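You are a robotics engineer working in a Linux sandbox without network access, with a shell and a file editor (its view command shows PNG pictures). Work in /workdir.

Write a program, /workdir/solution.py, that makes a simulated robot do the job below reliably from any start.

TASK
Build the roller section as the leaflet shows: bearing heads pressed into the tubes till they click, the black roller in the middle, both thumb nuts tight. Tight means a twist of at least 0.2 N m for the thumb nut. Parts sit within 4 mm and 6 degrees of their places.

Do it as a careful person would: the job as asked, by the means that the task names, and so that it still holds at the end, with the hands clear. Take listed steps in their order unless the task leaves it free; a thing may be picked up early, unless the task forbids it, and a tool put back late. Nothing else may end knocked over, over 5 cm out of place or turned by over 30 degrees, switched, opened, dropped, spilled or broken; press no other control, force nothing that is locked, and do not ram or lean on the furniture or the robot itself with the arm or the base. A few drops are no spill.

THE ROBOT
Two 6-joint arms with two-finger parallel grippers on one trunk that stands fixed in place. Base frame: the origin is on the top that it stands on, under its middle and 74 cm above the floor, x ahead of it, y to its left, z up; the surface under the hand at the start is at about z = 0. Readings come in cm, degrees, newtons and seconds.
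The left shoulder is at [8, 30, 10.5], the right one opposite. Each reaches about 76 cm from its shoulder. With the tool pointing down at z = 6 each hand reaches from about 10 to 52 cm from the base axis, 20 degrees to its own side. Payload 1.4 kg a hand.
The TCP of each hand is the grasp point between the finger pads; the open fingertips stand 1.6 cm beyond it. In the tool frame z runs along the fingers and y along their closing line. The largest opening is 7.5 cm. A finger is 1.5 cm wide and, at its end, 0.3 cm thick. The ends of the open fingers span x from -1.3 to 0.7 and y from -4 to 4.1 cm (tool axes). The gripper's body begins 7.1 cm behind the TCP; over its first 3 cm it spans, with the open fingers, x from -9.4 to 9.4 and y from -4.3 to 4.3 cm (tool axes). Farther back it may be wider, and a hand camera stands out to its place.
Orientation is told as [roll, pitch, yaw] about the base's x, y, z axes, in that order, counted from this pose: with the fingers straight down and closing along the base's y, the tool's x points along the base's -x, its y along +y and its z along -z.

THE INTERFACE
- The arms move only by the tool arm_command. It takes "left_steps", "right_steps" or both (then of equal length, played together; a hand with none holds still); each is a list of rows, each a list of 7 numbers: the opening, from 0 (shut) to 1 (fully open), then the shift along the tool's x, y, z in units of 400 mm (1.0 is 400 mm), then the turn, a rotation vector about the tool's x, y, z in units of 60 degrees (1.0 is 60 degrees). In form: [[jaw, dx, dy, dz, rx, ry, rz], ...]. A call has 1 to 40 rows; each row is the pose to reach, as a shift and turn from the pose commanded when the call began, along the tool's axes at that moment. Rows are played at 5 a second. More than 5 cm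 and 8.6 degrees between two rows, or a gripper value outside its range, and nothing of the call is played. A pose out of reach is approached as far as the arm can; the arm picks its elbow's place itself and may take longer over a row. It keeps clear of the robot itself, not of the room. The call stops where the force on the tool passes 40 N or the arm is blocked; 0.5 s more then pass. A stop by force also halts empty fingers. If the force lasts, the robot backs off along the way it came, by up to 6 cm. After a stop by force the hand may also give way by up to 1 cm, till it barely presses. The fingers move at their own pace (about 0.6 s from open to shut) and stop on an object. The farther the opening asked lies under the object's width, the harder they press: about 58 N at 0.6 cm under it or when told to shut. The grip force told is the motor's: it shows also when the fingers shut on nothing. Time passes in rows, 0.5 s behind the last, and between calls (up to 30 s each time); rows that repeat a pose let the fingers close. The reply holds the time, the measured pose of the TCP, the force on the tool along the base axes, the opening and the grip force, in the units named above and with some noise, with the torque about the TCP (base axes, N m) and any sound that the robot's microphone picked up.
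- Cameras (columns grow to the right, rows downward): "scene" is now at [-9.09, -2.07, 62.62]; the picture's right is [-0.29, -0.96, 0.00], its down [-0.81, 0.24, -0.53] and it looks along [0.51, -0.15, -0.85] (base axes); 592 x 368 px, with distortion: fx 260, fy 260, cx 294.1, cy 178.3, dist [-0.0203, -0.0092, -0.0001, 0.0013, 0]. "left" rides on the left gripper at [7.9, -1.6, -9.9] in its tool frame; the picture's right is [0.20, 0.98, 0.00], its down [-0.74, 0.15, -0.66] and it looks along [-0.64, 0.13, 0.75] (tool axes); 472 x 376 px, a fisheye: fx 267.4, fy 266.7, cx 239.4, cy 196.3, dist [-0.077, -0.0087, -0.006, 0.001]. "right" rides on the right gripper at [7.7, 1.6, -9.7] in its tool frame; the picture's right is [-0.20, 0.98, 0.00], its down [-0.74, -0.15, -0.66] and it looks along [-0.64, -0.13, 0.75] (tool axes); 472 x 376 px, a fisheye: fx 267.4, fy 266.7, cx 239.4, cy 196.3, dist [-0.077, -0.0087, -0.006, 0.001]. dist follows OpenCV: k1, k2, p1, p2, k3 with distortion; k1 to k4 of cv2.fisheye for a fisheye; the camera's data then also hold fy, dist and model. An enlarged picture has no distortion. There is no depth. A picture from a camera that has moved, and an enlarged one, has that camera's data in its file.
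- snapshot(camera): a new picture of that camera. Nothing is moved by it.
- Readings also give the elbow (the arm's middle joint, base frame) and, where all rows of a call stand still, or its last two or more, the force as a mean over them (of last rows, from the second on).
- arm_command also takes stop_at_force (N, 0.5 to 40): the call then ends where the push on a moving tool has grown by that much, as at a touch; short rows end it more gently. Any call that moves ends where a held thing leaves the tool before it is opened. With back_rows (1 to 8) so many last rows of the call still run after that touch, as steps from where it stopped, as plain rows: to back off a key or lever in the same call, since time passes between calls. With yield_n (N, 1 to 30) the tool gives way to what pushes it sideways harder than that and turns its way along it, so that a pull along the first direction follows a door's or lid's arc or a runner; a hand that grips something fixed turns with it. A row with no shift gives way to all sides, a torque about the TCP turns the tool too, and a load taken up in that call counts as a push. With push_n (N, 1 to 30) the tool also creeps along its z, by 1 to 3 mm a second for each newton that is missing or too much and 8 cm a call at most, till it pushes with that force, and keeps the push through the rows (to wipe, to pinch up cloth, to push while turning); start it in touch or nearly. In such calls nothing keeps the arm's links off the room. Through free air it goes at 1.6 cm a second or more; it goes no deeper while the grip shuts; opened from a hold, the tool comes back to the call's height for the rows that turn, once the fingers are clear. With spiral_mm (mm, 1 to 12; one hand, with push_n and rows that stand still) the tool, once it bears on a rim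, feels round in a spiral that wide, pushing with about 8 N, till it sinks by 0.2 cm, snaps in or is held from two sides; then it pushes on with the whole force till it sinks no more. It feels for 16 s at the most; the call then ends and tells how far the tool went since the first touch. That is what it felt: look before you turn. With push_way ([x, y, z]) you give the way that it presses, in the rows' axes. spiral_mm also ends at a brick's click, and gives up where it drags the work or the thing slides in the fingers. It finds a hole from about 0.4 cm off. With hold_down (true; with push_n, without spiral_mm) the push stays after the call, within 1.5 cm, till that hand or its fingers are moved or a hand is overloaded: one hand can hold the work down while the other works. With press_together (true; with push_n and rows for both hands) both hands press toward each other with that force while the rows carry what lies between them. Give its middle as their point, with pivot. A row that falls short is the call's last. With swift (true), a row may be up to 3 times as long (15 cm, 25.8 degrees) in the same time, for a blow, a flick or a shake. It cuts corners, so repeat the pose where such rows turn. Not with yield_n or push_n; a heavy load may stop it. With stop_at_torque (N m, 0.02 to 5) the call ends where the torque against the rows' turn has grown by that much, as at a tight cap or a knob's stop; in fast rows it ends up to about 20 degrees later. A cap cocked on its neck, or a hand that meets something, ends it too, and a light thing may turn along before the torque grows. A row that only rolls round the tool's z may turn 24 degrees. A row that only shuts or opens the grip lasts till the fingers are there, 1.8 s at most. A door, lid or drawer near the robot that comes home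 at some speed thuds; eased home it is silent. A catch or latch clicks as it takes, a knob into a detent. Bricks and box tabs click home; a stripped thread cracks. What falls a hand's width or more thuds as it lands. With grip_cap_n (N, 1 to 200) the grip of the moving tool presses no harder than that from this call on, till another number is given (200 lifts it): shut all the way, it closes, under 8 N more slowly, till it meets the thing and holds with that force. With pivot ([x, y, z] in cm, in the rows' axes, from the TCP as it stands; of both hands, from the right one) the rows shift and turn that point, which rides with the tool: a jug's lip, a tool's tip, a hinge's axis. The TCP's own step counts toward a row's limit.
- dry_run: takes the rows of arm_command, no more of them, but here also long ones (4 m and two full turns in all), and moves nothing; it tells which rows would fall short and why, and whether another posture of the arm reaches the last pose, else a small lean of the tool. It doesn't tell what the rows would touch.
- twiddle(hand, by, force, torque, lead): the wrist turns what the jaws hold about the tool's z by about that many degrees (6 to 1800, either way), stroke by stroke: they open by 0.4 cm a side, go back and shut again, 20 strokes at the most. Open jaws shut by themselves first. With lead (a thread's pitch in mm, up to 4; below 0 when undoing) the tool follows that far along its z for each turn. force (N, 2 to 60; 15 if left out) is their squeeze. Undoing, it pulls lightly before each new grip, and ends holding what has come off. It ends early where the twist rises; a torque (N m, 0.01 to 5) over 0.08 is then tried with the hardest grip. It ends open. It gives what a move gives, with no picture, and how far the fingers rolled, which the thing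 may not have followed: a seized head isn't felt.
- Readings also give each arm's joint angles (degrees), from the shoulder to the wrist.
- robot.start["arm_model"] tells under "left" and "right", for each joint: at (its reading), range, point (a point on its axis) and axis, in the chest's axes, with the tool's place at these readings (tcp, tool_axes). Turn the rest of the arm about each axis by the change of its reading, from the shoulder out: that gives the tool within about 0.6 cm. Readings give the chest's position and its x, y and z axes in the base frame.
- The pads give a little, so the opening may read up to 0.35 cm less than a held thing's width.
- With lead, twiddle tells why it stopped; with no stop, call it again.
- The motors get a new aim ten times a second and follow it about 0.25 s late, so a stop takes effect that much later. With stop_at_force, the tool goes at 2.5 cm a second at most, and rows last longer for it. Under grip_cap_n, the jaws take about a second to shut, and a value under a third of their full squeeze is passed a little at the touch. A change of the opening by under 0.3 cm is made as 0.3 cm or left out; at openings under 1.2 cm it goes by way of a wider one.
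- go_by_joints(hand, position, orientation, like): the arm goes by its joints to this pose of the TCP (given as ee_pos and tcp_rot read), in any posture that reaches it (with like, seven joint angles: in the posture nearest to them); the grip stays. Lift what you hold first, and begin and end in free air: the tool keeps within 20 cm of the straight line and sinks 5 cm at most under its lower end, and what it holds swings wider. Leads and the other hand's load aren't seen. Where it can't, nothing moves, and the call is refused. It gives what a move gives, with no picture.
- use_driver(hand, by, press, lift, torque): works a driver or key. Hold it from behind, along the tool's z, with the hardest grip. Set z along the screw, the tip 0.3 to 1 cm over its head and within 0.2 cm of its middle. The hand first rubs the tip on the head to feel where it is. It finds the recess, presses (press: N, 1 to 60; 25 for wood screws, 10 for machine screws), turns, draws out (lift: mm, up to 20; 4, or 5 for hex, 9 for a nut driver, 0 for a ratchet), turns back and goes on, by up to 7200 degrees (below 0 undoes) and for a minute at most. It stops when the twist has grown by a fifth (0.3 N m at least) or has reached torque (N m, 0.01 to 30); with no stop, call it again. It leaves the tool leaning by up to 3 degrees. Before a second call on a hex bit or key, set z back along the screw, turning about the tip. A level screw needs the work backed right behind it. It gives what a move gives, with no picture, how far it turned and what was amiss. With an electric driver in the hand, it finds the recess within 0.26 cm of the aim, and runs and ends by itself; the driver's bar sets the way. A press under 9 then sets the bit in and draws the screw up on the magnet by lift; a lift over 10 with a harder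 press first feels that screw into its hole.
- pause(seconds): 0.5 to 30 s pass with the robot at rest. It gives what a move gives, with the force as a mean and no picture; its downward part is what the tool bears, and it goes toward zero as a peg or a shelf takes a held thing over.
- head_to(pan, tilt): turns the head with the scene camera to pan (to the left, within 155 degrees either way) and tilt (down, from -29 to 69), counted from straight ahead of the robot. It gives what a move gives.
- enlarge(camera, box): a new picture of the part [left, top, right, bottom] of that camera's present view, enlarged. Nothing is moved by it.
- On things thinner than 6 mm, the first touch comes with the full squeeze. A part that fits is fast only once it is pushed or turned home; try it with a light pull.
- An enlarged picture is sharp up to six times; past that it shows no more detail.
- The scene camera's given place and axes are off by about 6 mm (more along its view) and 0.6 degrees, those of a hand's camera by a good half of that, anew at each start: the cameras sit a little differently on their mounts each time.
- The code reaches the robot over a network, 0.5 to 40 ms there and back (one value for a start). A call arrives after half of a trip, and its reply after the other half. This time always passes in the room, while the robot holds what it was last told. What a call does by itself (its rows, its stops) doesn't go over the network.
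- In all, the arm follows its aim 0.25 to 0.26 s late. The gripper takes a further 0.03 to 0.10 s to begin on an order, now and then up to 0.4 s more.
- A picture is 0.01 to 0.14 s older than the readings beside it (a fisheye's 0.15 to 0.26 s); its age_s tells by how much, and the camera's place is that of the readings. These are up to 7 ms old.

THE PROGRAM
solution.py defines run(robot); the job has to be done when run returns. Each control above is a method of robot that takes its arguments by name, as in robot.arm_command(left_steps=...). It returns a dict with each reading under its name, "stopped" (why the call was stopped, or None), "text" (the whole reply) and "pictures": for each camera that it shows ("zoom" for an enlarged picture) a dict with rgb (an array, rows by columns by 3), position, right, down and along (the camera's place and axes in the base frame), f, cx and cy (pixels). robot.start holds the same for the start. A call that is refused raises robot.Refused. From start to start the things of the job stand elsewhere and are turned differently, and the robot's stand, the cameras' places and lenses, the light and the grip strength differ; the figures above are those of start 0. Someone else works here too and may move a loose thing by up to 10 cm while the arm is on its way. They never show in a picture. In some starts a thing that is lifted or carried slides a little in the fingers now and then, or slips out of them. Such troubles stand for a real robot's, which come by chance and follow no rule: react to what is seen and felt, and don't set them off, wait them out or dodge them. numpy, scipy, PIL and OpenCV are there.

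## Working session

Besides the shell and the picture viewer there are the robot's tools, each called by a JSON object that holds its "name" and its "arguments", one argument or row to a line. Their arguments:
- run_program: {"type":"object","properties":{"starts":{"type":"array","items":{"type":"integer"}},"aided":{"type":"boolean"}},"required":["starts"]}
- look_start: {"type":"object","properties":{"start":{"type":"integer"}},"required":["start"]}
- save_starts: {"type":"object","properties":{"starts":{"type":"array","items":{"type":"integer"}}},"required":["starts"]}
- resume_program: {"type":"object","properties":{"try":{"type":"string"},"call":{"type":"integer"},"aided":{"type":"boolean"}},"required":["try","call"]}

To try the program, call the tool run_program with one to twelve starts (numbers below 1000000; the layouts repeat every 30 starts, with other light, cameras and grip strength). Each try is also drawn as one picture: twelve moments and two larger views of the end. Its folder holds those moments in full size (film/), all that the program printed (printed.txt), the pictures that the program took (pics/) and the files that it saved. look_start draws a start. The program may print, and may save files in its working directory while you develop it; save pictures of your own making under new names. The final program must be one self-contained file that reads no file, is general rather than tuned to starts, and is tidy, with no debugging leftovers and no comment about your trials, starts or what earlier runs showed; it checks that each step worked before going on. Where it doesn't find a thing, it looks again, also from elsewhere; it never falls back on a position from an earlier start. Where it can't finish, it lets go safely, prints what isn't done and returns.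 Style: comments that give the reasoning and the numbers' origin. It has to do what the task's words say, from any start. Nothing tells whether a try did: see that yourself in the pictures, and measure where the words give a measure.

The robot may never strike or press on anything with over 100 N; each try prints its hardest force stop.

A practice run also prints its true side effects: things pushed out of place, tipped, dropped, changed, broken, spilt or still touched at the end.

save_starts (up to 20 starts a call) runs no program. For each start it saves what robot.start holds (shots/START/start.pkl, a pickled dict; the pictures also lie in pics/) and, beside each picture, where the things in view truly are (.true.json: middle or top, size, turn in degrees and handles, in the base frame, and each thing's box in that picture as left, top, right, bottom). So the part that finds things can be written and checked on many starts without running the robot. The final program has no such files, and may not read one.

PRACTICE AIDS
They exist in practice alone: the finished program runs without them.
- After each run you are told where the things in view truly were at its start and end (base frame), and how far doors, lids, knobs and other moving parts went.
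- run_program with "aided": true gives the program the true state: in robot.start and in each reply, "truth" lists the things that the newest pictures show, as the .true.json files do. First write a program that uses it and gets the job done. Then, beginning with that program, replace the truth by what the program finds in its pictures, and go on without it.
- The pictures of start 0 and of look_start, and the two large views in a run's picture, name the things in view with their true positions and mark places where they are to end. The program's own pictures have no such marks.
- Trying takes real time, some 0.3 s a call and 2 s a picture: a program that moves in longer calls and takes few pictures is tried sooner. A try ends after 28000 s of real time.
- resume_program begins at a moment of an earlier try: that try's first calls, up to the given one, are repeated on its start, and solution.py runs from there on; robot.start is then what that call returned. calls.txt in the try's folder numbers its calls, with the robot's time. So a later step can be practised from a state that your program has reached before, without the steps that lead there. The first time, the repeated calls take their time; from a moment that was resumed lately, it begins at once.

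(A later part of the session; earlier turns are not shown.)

```bash
cd /workdir; for s in 1 3 4 6 7 9 10 11 12 15 16 19; do echo "== $s"; grep -h "SETBACK\|real \|CHECKPOINT done" runs/028_start$s/out.txt | cut -c1-150; done; du -sh runs; df -h /workdir | tail -1
```

```text
== 1
== 3
[216|405] CHECKPOINT done 1
[316|588] SETBACK the right arm stopped: stopped in row 8 (right hand): the held thing left the tool; the commanded pose is now the measured one
[392|734] SETBACK the left arm stopped: stopped in row 12 (left hand): the held thing left the tool; the commanded pose is now the measured one
[503|912] SETBACK the black tube does not go into its place
[585|1035] CHECKPOINT done 2
[640|1144] SETBACK the left arm stopped: stopped in row 5 (left hand): the held thing left the tool; the commanded pose is now the measured one
[725|1309] SETBACK the right arm stopped: fell short
[747|1347] SETBACK the right arm stopped: fell short
[767|1380] SETBACK the right arm stopped: fell short
[787|1414] SETBACK the right arm stopped: fell short
[807|1448] SETBACK the right arm stopped: fell short
[827|1490] SETBACK the right arm stopped: fell short
[847|1523] SETBACK the right arm stopped: fell short
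[867|1556] SETBACK the right arm stopped: fell short
[887|1590] SETBACK the right arm stopped: fell short
[901|1601] real 3339.31 cpu 382.30
== 4
[231|426] CHECKPOINT done 1
[264|483] SETBACK the left arm stopped: stopped in row 21 (left hand): the held thing left the tool; the commanded pose is now the measured one
[469|828] CHECKPOINT done 2
[541|961] SETBACK the right arm stopped: fell short
[557|986] SETBACK the right arm stopped: fell short
[571|1005] SETBACK the right arm stopped: fell short
[585|1024] SETBACK the right arm stopped: fell short
[599|1044] SETBACK the right arm stopped: fell short
[613|1064] SETBACK the right arm stopped: fell short
[627|1084] SETBACK the right arm stopped: fell short
[641|1104] SETBACK the right arm stopped: fell short
[655|1124] SETBACK the right arm stopped: fell short
[669|1144] SETBACK the right arm stopped: fell short
[681|1150] real 2195.83 cpu 263.17
== 6
[98|182] SETBACK no free way for the left arm
[131|249] SETBACK no free way for the left arm
[164|318] SETBACK no free way for the left arm
[197|387] SETBACK no free way for the left arm
[294|591] SETBACK the steel tube is not where it should be
[301|603] SETBACK the right arm stopped: stopped in row 15 (right hand): the held thing left the tool; the commanded pose is now the measured one
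[439|844] CHECKPOINT done 1
[467|894] SETBACK no free way for the left arm
[483|922] SETBACK no free way for the left arm
[499|955] SETBACK no free way for the left arm
[515|992] SETBACK no free way for the left arm
[602|1164] SETBACK the right arm stopped: stopped in row 9 (right hand): the held thing left the tool; the commanded pose is now the measured one
[697|1341] CHECKPOINT done 2
[724|1387] SETBACK no free way for the left arm
[727|1405] SETBACK the right arm stopped: stopped in row 7 (right hand): the held thing left the tool; the commanded pose is now the measured one
[751|1443] SETBACK no free way for the left arm
[767|1470] SETBACK no free way for the left arm
[783|1501] SETBACK no free way for the left arm
[823|1576] SETBACK the right arm stopped: fell short
[825|1578] SETBACK the right arm stopped: fell short
[827|1579] SETBACK the right arm stopped: fell short
[829|1581] SETBACK the right arm stopped: fell short
[831|1583] SETBACK the right arm stopped: fell short
[839|1590] real 3471.10 cpu 474.62
== 7
[234|432] CHECKPOINT done 1
[310|570] SETBACK no hand can get at the bearing head
[442|786] CHECKPOINT done 2
[613|1086] CHECKPOINT done 3
[657|1152] CHECKPOINT done 4
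[724|1254] CHECKPOINT done 5
[967|1657] CHECKPOINT done 6
[1155|1991] CHECKPOINT done 7
[1164|2000] real 3766.92 cpu 277.97
== 9
[89|166] SETBACK no hand can get at the bearing head
[240|453] CHECKPOINT done 1
[381|720] CHECKPOINT done 2
[511|965] CHECKPOINT done 3
[549|1024] CHECKPOINT done 4
[585|1082] CHECKPOINT done 5
[778|1433] CHECKPOINT done 6
[969|1764] CHECKPOINT done 7
[978|1770] real 3422.17 cpu 261.98
== 10
[93|170] SETBACK the left arm stopped: stopped in row 17 (right hand): the held thing left the tool; the commanded pose is now the measured one
[252|466] CHECKPOINT done 1
[311|574] SETBACK the left arm stopped: stopped in row 25 (left hand): the held thing left the tool; the commanded pose is now the measured one
[446|810] CHECKPOINT done 2
[591|1075] CHECKPOINT done 3
[643|1152] CHECKPOINT done 4
[701|1235] CHECKPOINT done 5
[840|1442] SETBACK the thumb nut has not stayed in its place
[1115|1902] CHECKPOINT done 6
[1144|1950] SETBACK no hand can get at the thumb nut
[1161|1978] SETBACK the thumb nut is not where it was seen
[1225|2091] SETBACK the thumb nut is not where it was seen
[1273|2178] SETBACK the thumb nut is not where it was seen
[1313|2251] SETBACK the thumb nut is not where it was seen
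[1362|2348] SETBACK no hand can get at the thumb nut
[1430|2486] SETBACK the thumb nut is not where it was seen
[1466|2554] SETBACK the thumb nut is not where it was seen
[1509|2640] SETBACK no hand can get at the thumb nut
[1574|2765] SETBACK no hand can get at the thumb nut
[1586|2776] real 5184.50 cpu 787.16
== 11
[241|434] CHECKPOINT done 1
[280|505] SETBACK the right arm stopped: stopped in row 6 (right hand): the held thing left the tool; the commanded pose is now the measured one
[432|776] CHECKPOINT done 2
[585|1065] CHECKPOINT done 3
[769|1338] CHECKPOINT done 4
[811|1399] CHECKPOINT done 5
[936|1580] SETBACK the thumb nut has not stayed in its place
[960|1626] SETBACK the thumb nut is not where it was seen
[1178|2000] CHECKPOINT done 6
[1207|2053] SETBACK the thumb nut is not where it was seen
[1241|2113] SETBACK no hand can get at the thumb nut
[1290|2204] SETBACK no hand can get at the thumb nut
[1307|2232] SETBACK no hand can get at the thumb nut
[1340|2295] SETBACK the thumb nut is not where it was seen
[1374|2358] SETBACK the thumb nut is not where it was seen
[1442|2483] SETBACK the thumb nut is not where it was seen
[1509|2602] SETBACK the thumb nut is not where it was seen
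[1573|2716] SETBACK no hand can get at the thumb nut
[1589|2744] SETBACK no hand can get at the thumb nut
[1601|2755] real 5080.41 cpu 755.91
== 12
[220|415] CHECKPOINT done 1
[393|720] CHECKPOINT done 2
[567|1026] CHECKPOINT done 3
[612|1093] CHECKPOINT done 4
[650|1152] CHECKPOINT done 5
[912|1571] CHECKPOINT done 6
[1111|1910] CHECKPOINT done 7
[1120|1916] real 3625.43 cpu 263.03
== 15
[244|441] CHECKPOINT done 1
[409|720] CHECKPOINT done 2
[603|1059] CHECKPOINT done 3
[626|1094] SETBACK the right arm stopped: stopped in row 9 (right hand): the held thing left the tool; the commanded pose is now the measured one
[647|1126] SETBACK no hand can get at the side guide
[704|1208] CHECKPOINT done 4
[741|1262] CHECKPOINT done 5
[962|1637] CHECKPOINT done 6
[1152|1960] CHECKPOINT done 7
[1161|1968] real 3892.20 cpu 305.36
== 16
[205|389] CHECKPOINT done 1
[287|541] SETBACK the right arm stopped: stopped in row 10 (right hand): the held thing left the tool; the commanded pose is now the measured one
[387|715] CHECKPOINT done 2
[399|736] SETBACK no hand can get at the bearing head
[489|908] SETBACK the left arm stopped: stopped in row 9 (left hand): the held thing left the tool; the commanded pose is now the measured one
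[557|1032] CHECKPOINT done 3
[779|1366] SETBACK the side guide does not go into its place
[895|1532] SETBACK the side guide does not go into its place
[1041|1746] SETBACK the side guide does not go into its place
[1151|1902] SETBACK the side guide does not go into its place
[1346|2199] SETBACK the side guide does not go into its place
[1488|2407] SETBACK the side guide does not go into its place
[1684|2698] SETBACK the side guide does not go into its place
[1783|2855] SETBACK the frame is not where it should be
[1919|3056] SETBACK the side guide does not go into its place
[2018|3201] SETBACK the side guide does not go into its place
[2042|3229] real 6015.52 cpu 574.85
== 19
[172|319] SETBACK the steel tube is not where it should be
[251|471] CHECKPOINT done 1
[426|782] CHECKPOINT done 2
[652|1161] CHECKPOINT done 3
[691|1220] CHECKPOINT done 4
[730|1282] CHECKPOINT done 5
[940|1650] CHECKPOINT done 6
[951|1673] SETBACK the left arm stopped: fell short
[1134|1996] CHECKPOINT done 7
[1143|2004] real 3810.11 cpu 283.21
2.8G	runs
/dev/vda        252G  4.4G   77G   6% /
```

```bash
cd /workdir; export OMP_NUM_THREADS=1; grep -l spiral dev/*.py runs/*/calls.txt 2>/dev/null | head; ls dev; cp -r src tmp/src_028; (timeout 500 python tmp/k5.py) ; /usr/bin/time -v python tmp/fake.py 6 6 2>&1 | egrep "Maximum res|^6"
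```

```text
base0.py
base1.py
cam.py
dbg.py
e1.py
e2.py
e3.py
e4.py
e5.py
e6.py
kin.py
x0.py
x1.py
x2.py
x3.py
x4.py
x5.py
x6.py
x7.py
x8.py
x9.py
('cam', 'finger') 4.2 others -0.0 ('028_start15', 298)
('fore', 'wrist') 4.7 others 4.4 ('/028_start6', 546)
('finger', 'fore') 5.6 others 5.2 ('/028_start6', 553)
('fore', 'palm') 5.6 others 5.3 ('/028_start6', 546)
('cam', 'palm') 6.5 others 1.1 ('028_start15', 458)
('fore', 'motor') 7.1 others 7.0 ('/028_start6', 546)
('finger', 'upper') 7.6 others 6.6 ('/028_start6', 249)
('palm', 'upper') 7.8 others 8.0 ('/028_start6', 546)
('finger', 'finger') 7.8 others -0.0 ('027_start13', 343)
('finger', 'palm') 8.3 others 0.4 ('/027_start0', 359)
('upper', 'wrist') 8.8 others 7.8 ('/028_start6', 551)
('cam', 'motor') 9.1 others 4.5 ('028_start15', 296)
('motor', 'upper') 9.5 others 9.3 ('/028_start6', 550)
('finger', 'motor') 11.6 others 2.4 ('/027_start0', 586)
('finger', 'wrist') 12.6 others 1.2 ('028_start19', 122)
('cam', 'cam') 13.1 others 8.1 ('027_start17', 842)
```

```bash
cd /workdir; cat tmp/f3.py; cat tmp/v.py; sed -n '/^\[78[0-9]/,$p' runs/028_start6/out.txt | grep -v "settle\|  sight" | cut -c1-330 | head -40
```

```text
exec(open('/workdir/tmp/w.py').read())
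ims=[]; TR=[]
def true_error(thing,T=None):
    m=thing.middle(); n={'steel tube':'steel','black tube':'rubber'}.get(thing.name,thing.name)
    c=[t for t in TR if n in t['name'] and 'centre' in t]
    if not c: return ''
    t=min(c,key=lambda t:norm(np.array(t['centre'])-m)); return f"{(m-t['centre']).round(1)} t{t['tilt']}/{angle(thing.T[:3,2],Z)/DEG:.0f}"
_n=note
def note(*a): pass
for name in sys.argv[2:]:
    name=SURVEYS[int(name)] if name.isdigit() else name; (s,v),=surveys([name]); R=Run(name); c=R.cell(); c.survey=lambda:v; t=time.time(); TR=truth(s)
    c.take_stock(); e={id(t):true_error(t) for t in c.things}
    print('==',s,f'{time.time()-t:.0f}s missing',[KINDS[k].name if k in KINDS else 'board' if k is BOARD else 'block' for k in c.missing],'leaflet',c.leaflet.shape is LEAFLET,'cradles',[len(b.cradles) for b in c.all_of(BOARD)],'frame',round(c.frame.score,2),e[id(c.frame)],'boards',[(round(t.score,2),t.T[:2,3].round(1).tolist()) for t in c.all_of(BOARD,BLOCK)])
    print('   ','; '.join(f"{t.name.split()[-1]} {t.score:.2f} {e[id(t)] if norm(np.array(e[id(t)].split(']')[0][1:].split(),float))>1.0 or 't0/' not in e[id(t)] and 't90/' not in e[id(t)] else ''}" for t in c.things if t.kind and (t.score<1.5 or norm(np.array(e[id(t)].split(']')[0][1:].split(),float))>1.0)),flush=True)
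    im=drawballs(v,np.vstack([k.balls for k in c.clutter]))
    for th in c.things+[c.leaflet]:
        for p in v.project(th.T,th.shape.skin if th is c.leaflet else v.edges(th.shape,th.T)[0]): cv2.circle(im,(int(p[0]),int(p[1])),2,(255,0,255),-1)
    for p in v.project(pose(),c.bare[c.bare[:,3]>4,:3]): cv2.circle(im,(int(p[0]),int(p[1])),3,(255,255,255),-1)
    ims.append(cv2.resize(im,None,fx=.42,fy=.42,interpolation=cv2.INTER_AREA))
sheet(ims,cols=1,out=f'/workdir/tmp/m{sys.argv[1]}.png')
import sys,pickle,json,time,glob
for f in ('p0_head','p1_geo','p2_shapes','p3_vision','p4_kin','p5_find'): exec(open(f'/workdir/src/{f}.py').read())
np.set_printoptions(precision=2,suppress=True,linewidth=200)
def overlay(view,items,crop=True,k=None,others=(),size=470,label=''):
    im=view.rgb[...,::-1].copy()
    pts=[]
    for shape,T in items:
        p,n=view.edges(shape,T,[o for o in others if o.T is not T])
        if len(p)==0: continue
        uv=view.project(T,p); noise=np.hypot(.4,.015*view.scale(T)); m=view.offsets(uv,n,4*noise); pts.append((uv,n,abs(m)<2*noise))
    lo=np.zeros(2,int); hi=view.lens.size
    if crop and pts:
        a=np.vstack([p[0] for p in pts]); c=(a.min(0)+a.max(0))/2; h=(a.max(0)-a.min(0)).max()*.56+4
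        lo=np.maximum(c-h,0).astype(int); hi=np.minimum(c+h,hi).astype(int)
    im=im[lo[1]:hi[1],lo[0]:hi[0]]
    k=k or size/max(im.shape[:2])
    im=cv2.resize(im,None,fx=k,fy=k,interpolation=cv2.INTER_CUBIC)
    for uv,n,ok in pts:
        for p,o in zip(uv,ok):
            q=((p-lo+.5)*k-.5)*16
            cv2.circle(im,(int(q[0]),int(q[1])),12,(0,255,0) if o else (0,0,255),-1,cv2.LINE_AA,4)
    cv2.putText(im,label,(3,12),0,.42,(255,0,255),1)
    return im
def sheet(ims,out='/workdir/tmp/m.png',cols=4):
    h=max(i.shape[0] for i in ims); w=max(i.shape[1] for i in ims); cols=min(cols,len(ims))
    M=np.zeros(((len(ims)+cols-1)//cols*h,cols*w,3),np.uint8)
    for k,i in enumerate(ims): M[k//cols*h:k//cols*h+i.shape[0],k%cols*w:k%cols*w+i.shape[1]]=i
    cv2.imwrite(out,M)
def log(run): return pickle.load(open(glob.glob(f'/workdir/runs/{run}*/log.pkl')[0],'rb'))
def pics(run,cam=None): return [(k,list(r['pictures'].values())[0],r) for n,k,r in log(run) if n in('snapshot','enlarge') and cam in (None,k['camera'])]
def qread(ch,r,h): return ch.backward(ch.tool_reading(r,h))
def drawballs(v,B,im=None):
    im=v.rgb[...,::-1].copy() if im is None else im
    for b in B:
        X_=carry(inverse(v.T),b[None,:3])[0]
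        if X_[2]<b[3]+.3: continue
        u=v.lens.pixels(X_); r=b[3]/norm(X_)*v.lens.focal[0]
        cv2.circle(im,(int(u[0]),int(u[1])),int(r+.5),(0,255,255),1)
    return im
def handview(ch,p,r,h):
    r=r['_read']; T=camera_pose(p); q=qread(ch,r,h); B=ch.balls(q,r[h+'_grip_width'])
    return View(p,T,B)
def refine(build,par,free,obs,iters=4,cov=spread(.3,.6)):
    """obs: list of [view,T]; build(par)->Shape"""
    for it in range(iters):
        sh=build(par); H=np.eye(len(free))/.3**2; g=np.zeros(len(free)); sc=[]
        shs=[build(dict(par,**{k:par[k]+1e-4})) for k in free]
        for o in obs:
            v=o[0]; s=fit(v,sh,o[1],cov,search=it==0); o[1]=T=s.T; sc.append(s.edges)
            eye=(inverse(T)@v.T)[:3,3]
            def raw(s_):
                hid=s_.hides; s_.hides=lambda e,p,**k:np.zeros(len(p),bool); P=s_.outline(eye)[0]; del s_.hides; return P
            P0=raw(sh); P,n=v.edges(sh,T)
            if len(P)<8: continue
            idx=np.argmin(((P[:,None]-P0[None])**2).sum(-1),1)
            u=v.project(T,P); noise=np.hypot(.4,.015*v.scale(T)); w_=noise*(3.5 if it<iters/2 else 2); m=v.offsets(u,n,2*w_)
            w=np.maximum(1-(m/(2*w_))**2,0)**2*min(1,30/len(P))/noise**2
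            D=[]
            for s_ in shs:
                Q=raw(s_); D.append(((v.project(T,Q[idx])-u)*n).sum(1)/1e-4 if len(Q)==len(P0) else np.zeros(len(P)))
            D=np.array(D).T; J=sensitivity(v,T,P,n)
            A=np.linalg.inv(J.T@(w[:,None]*J)+np.linalg.inv(cov)*.1); Bm=J.T@(w[:,None]*D)
            H+=D.T@(w[:,None]*D)-Bm.T@A@Bm; g+=D.T@(w*m)-Bm.T@A@(J.T@(w*m))
        d=np.linalg.solve(H,g)
        for k,x in zip(free,d): par[k]+=1.3*x
        print(it,round(np.mean(sc),3),{k:round(float(par[k]),3) for k in free})
    print('sd',np.sqrt(np.diag(np.linalg.inv(H))).round(3).tolist())
    return par
def truth(s):
    th={}
    for c in ('scene','left','right'):
        for t in json.load(open(f'/workdir/shots/{s}/pics/000_{c}.true.json'))['things']: th[(t['name'],tuple(t['centre']))]=t
    return list(th.values())
def tpose(t):
    n=t['name']; c=np.array(t['centre']); y=t.get('yaw',0)*DEG
    if n=='roller frame': return FRAME,pose(c*(1,1,0),(0,0,y+90*DEG))
    if n=='bearing head': return HEAD,pose(c-Z*(AXLE_TOP-PLUG)/2)
    if 'roller tube' in n: return (STEEL[0] if 'steel' in n else BLACK[0]),pose(c,(0,0,y))@spin(X,90*DEG)
    if n=='side guide': return GUIDE,pose(c,(0,0,y+90*DEG))@spin(Y,-90*DEG)
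    if n=='thumb nut': return NUT,pose(c-Z*.9)
    if 'board' in n: return BOARD,pose(c*(1,1,0),(0,0,y+90*DEG))
    return None,None
class O:
    def __init__(s,shape,T): s.shape,s.T=shape,T
[783|1501] plans [5.98 6.09 5.09 7.7  8.38  inf]
[783|1501] hover left steel tube 2.24 [14.   9.   6.5] [0. 0. 1.] [ 0.91 -0.24 -0.34]
[783|1501] SETBACK no free way for the left arm
[799|1533] plans [5.98 6.09 5.09 7.7  8.38  inf]
[799|1533] hover left steel tube 5.68 [14.   5.   6.5] [0. 0. 1.] [-0.67 -0.66 -0.34]
[805|1552] hover right bearing head 2.00 [13.92  5.19 13.38] [0.01 0.02 1.  ] [ 0.07  0.31 -0.95]
[817|1568]   descent bearing head [-0.08 -0.18  1.36] [0.5, 1.2, 5.7]
[822|1574]   > arm_command right hand out of reach, approached as far as the arm can: row 1 (row 1: the arm would meet the other arm; short by 0.4 cm and 0.0 degrees)
[823|1576] SETBACK the right arm stopped: fell short
[824|1576]   > arm_command right hand out of reach, approached as far as the arm can: row 1 (row 1: the arm would meet the other arm; short by 0.4 cm and 1.0 degrees)
[825|1578] SETBACK the right arm stopped: fell short
[826|1578]   > arm_command right hand out of reach, approached as far as the arm can: row 1 (row 1: the arm would meet the other arm; short by 0.4 cm and 1.0 degrees)
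[827|1579] SETBACK the right arm stopped: fell short
[828|1580]   > arm_command right hand out of reach, approached as far as the arm can: row 1 (row 1: the arm would meet the other arm; short by 0.4 cm and 1.0 degrees)
[829|1581] SETBACK the right arm stopped: fell short
[830|1582]   > arm_command right hand out of reach, approached as far as the arm can: row 1 (row 1: the arm would meet the other arm; short by 0.4 cm and 1.0 degrees)
[831|1583] SETBACK the right arm stopped: fell short
[832|1584]   > arm_command right hand out of reach, approached as far as the arm can: row 1 (row 1: the arm would meet the other arm; short by 0.4 cm and 1.0 degrees)
[834|1586]   > arm_command right hand out of reach, approached as far as the arm can: row 1 (row 1: the arm would meet the other arm; short by 0.4 cm and 1.0 degrees)
[836|1587]   > arm_command right hand out of reach, approached as far as the arm can: row 1 (row 1: the arm would meet the other arm; short by 0.4 cm and 1.0 degrees)
[838|1589]   > arm_command right hand out of reach, approached as far as the arm can: row 1 (row 1: the arm would meet the other arm; short by 0.4 cm and 1.0 degrees)
[839|1590] real 3471.10 cpu 474.62
```

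```bash
cd /workdir; grep -h "as far as" runs/02[678]*/out.txt | cut -c1-330 | awk '{$1="";print}' | sort | uniq -c | sort -rn | head -20; sed -n '/^\[94[0-9]/,/^\[96/p' runs/028_start19/out.txt | grep -v "settle\|  sight" | cut -c1-330 | head; cat dev/x9.py dev/x8.py
```

```text
      8  > arm_command right hand out of reach, approached as far as the arm can: row 1 (row 1: the arm would meet the other arm; short by 0.4 cm and 1.0 degrees)
      3  > arm_command right hand out of reach, approached as far as the arm can: row 2 (row 2: the arm would meet the robot's body; short by 0.5 cm and 0.0 degrees)
      3  > arm_command right hand out of reach, approached as far as the arm can: row 2 (row 2: the arm would meet the robot's body; short by 0.4 cm and 0.0 degrees)
      2  > arm_command right hand out of reach, approached as far as the arm can: row 2 (row 2: the arm would meet the robot's body; short by 0.6 cm and 0.0 degrees)
      2  > arm_command right hand out of reach, approached as far as the arm can: row 14 (row 14: the arm would meet the robot's body; short by 1.3 cm and 3.0 degrees)
      2  > arm_command right hand out of reach, approached as far as the arm can: row 14 (row 14: the arm would meet the robot's body; short by 0.8 cm and 2.0 degrees)
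      1  > arm_command right hand out of reach, approached as far as the arm can: row 2 (row 2: the arm would meet the robot's body; short by 0.3 cm and 0.0 degrees)
      1  > arm_command right hand out of reach, approached as far as the arm can: row 14 (row 14: the arm would meet the robot's body; short by 1.2 cm and 3.0 degrees)
      1  > arm_command right hand out of reach, approached as far as the arm can: row 14 (row 14: the arm would meet the robot's body; short by 1.0 cm and 3.0 degrees)
      1  > arm_command right hand out of reach, approached as far as the arm can: row 14 (row 14: the arm would meet the robot's body; short by 0.9 cm and 3.0 degrees)
      1  > arm_command right hand out of reach, approached as far as the arm can: row 14 (row 14: the arm would meet the robot's body; short by 0.7 cm and 2.0 degrees)
      1  > arm_command right hand out of reach, approached as far as the arm can: row 14 (row 14: the arm would meet the robot's body; short by 0.6 cm and 1.0 degrees)
      1  > arm_command right hand out of reach, approached as far as the arm can: row 13 (row 13: the arm would meet the robot's body; short by 0.6 cm and 1.0 degrees)
      1  > arm_command right hand out of reach, approached as far as the arm can: row 1 (row 1: the arm would meet the other arm; short by 0.4 cm and 0.0 degrees)
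      1  > arm_command left hand out of reach, approached as far as the arm can: row 7 (row 7: joint 4 at its end (1 is at the shoulder); short by 0.7 cm and 0.0 degrees)
      1  > arm_command left hand out of reach, approached as far as the arm can: row 15 (row 15: the arm would meet the robot's body; short by 0.4 cm and 1.0 degrees)
[940|1650] CHECKPOINT done 6
[949|1658] pick left thumb nut [23.84 26.54  1.17] 2.00 7.91 [0.65 0.   2.38] [-0.5   0.   -0.87]
[950|1672]   > arm_command left hand out of reach, approached as far as the arm can: row 15 (row 15: the arm would meet the robot's body; short by 0.4 cm and 1.0 degrees)
[951|1673] SETBACK the left arm stopped: fell short
def run(robot):
    c=restore(robot,RESUME); c.__class__=Job; c.call('pause',seconds=.5)
    a=c.right; nut=[t for t in c.things if t.shape is NUT][0]; axis=pose(nut.T[:3,3]); 
    def st(l,pic=True):
        if pic: c.close_up(a,np.vstack([nut.skin(),nut.skin()-1.*Z]),.5)
        r=c.reply
        note(l,a.q()[5]/DEG,(a.aim-a.motors)/DEG,a.tool()[:3,3],a.width(),r['right_finger_force'],r['right_contact_force'],r['right_moment'],[(t['centre'],t['tilt'],t.get('yaw')) for t in _S['truth'] if 'nut' in t['name'] and t['centre'][2]>6 or 'frame' in t['name']],c.heard)
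    tool0=pose(axis[:3,3]*(1,1,0)+10.4*Z)@spin(Z,np.arctan2(axis[1,3]+30,axis[0,3]-8))@spin(Y,np.pi)
    def path(a0,a1,dz): return a.true.backward(shifted(axis@spin(-Z,np.linspace(a0,a1,60)*DEG)@inverse(axis)@tool0,dz*Z))
    dz=-.64
    a.command(np.array([a.aim]*2),grip_cap_n=200); a.jaws(0); st('shut')
    try: a.follow(path(-115,115,dz),2,stop_at_torque=.12)
    except Setback as e: note(e)
    st('stop'); note(c.reply['text'])
    f=-gap(a.tool(),tool0)[5]/DEG
    for k in range(4):
        a.relax(); a.jaws(4.6); a.renew_aim(); a.follow(np.vstack([a.q(),path(f,-20,dz)]),1.); f=10; a.jaws(0); st('regrip')
        for g in (-20,-10,0):
            a.follow(path(g,g+10,dz),1.); st('step')
def run(robot):
    c=restore(robot,RESUME); c.__class__=Job; c.call('pause',seconds=.5)
    c.things=[t for t in c.things if not(t.shape is NUT and t.T[1,3]>30)]
    c.frame.T=shifted(c.frame.T,np.array([39.55,-7.0,0])-c.frame.T[:3,3])
    nut=[t for t in c.things if t.shape is NUT][0]
    seat = pose(STUD + STUD_TOP * Z)
    goal = Goal(c.frame.T @ seat @ KINDS[NUT].turns, [c.right], 1., lambda arm, q, tools: 30 * angle(tools[:, :3, 2], -Z)+2*np.abs(q[:,5]+90*DEG),retreat=0)
    a=c.fetch(nut,goal); c.hover(a,goal); note('q',a.q()/DEG,a.tool()[:3,2],a.grip[:3,3])
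    T=c.line_up(a,c.frame,seat,.3,np.zeros((1,3)),spread(.15,.3)); checkpoint(c,'lined')
    def st(l):
        c.close_up(a,np.vstack([nut.skin(),nut.skin()-1.5*Z]),.5); r=c.reply
        note(l,a.q()/DEG,a.tool()[:3,3],a.width(),r['right_contact_force'],r['right_moment'],[(t['centre'],t['tilt'],t.get('yaw')) for t in _S['truth'] if 'nut' in t['name'] and t['centre'][2]>6],c.heard)
    st('lined')
    a.slide(shifted(T,-.6*Z)@inverse(a.grip),.05); st('down')
    a.push(-3*Z,0*Z); st('push'); checkpoint(c,'pushed')
    for k in range(4):
        aim=a.aim.copy(); aim[5]+=45*DEG; a.drive(aim[None],1.); st('turn')
    checkpoint(c,'turned')
```

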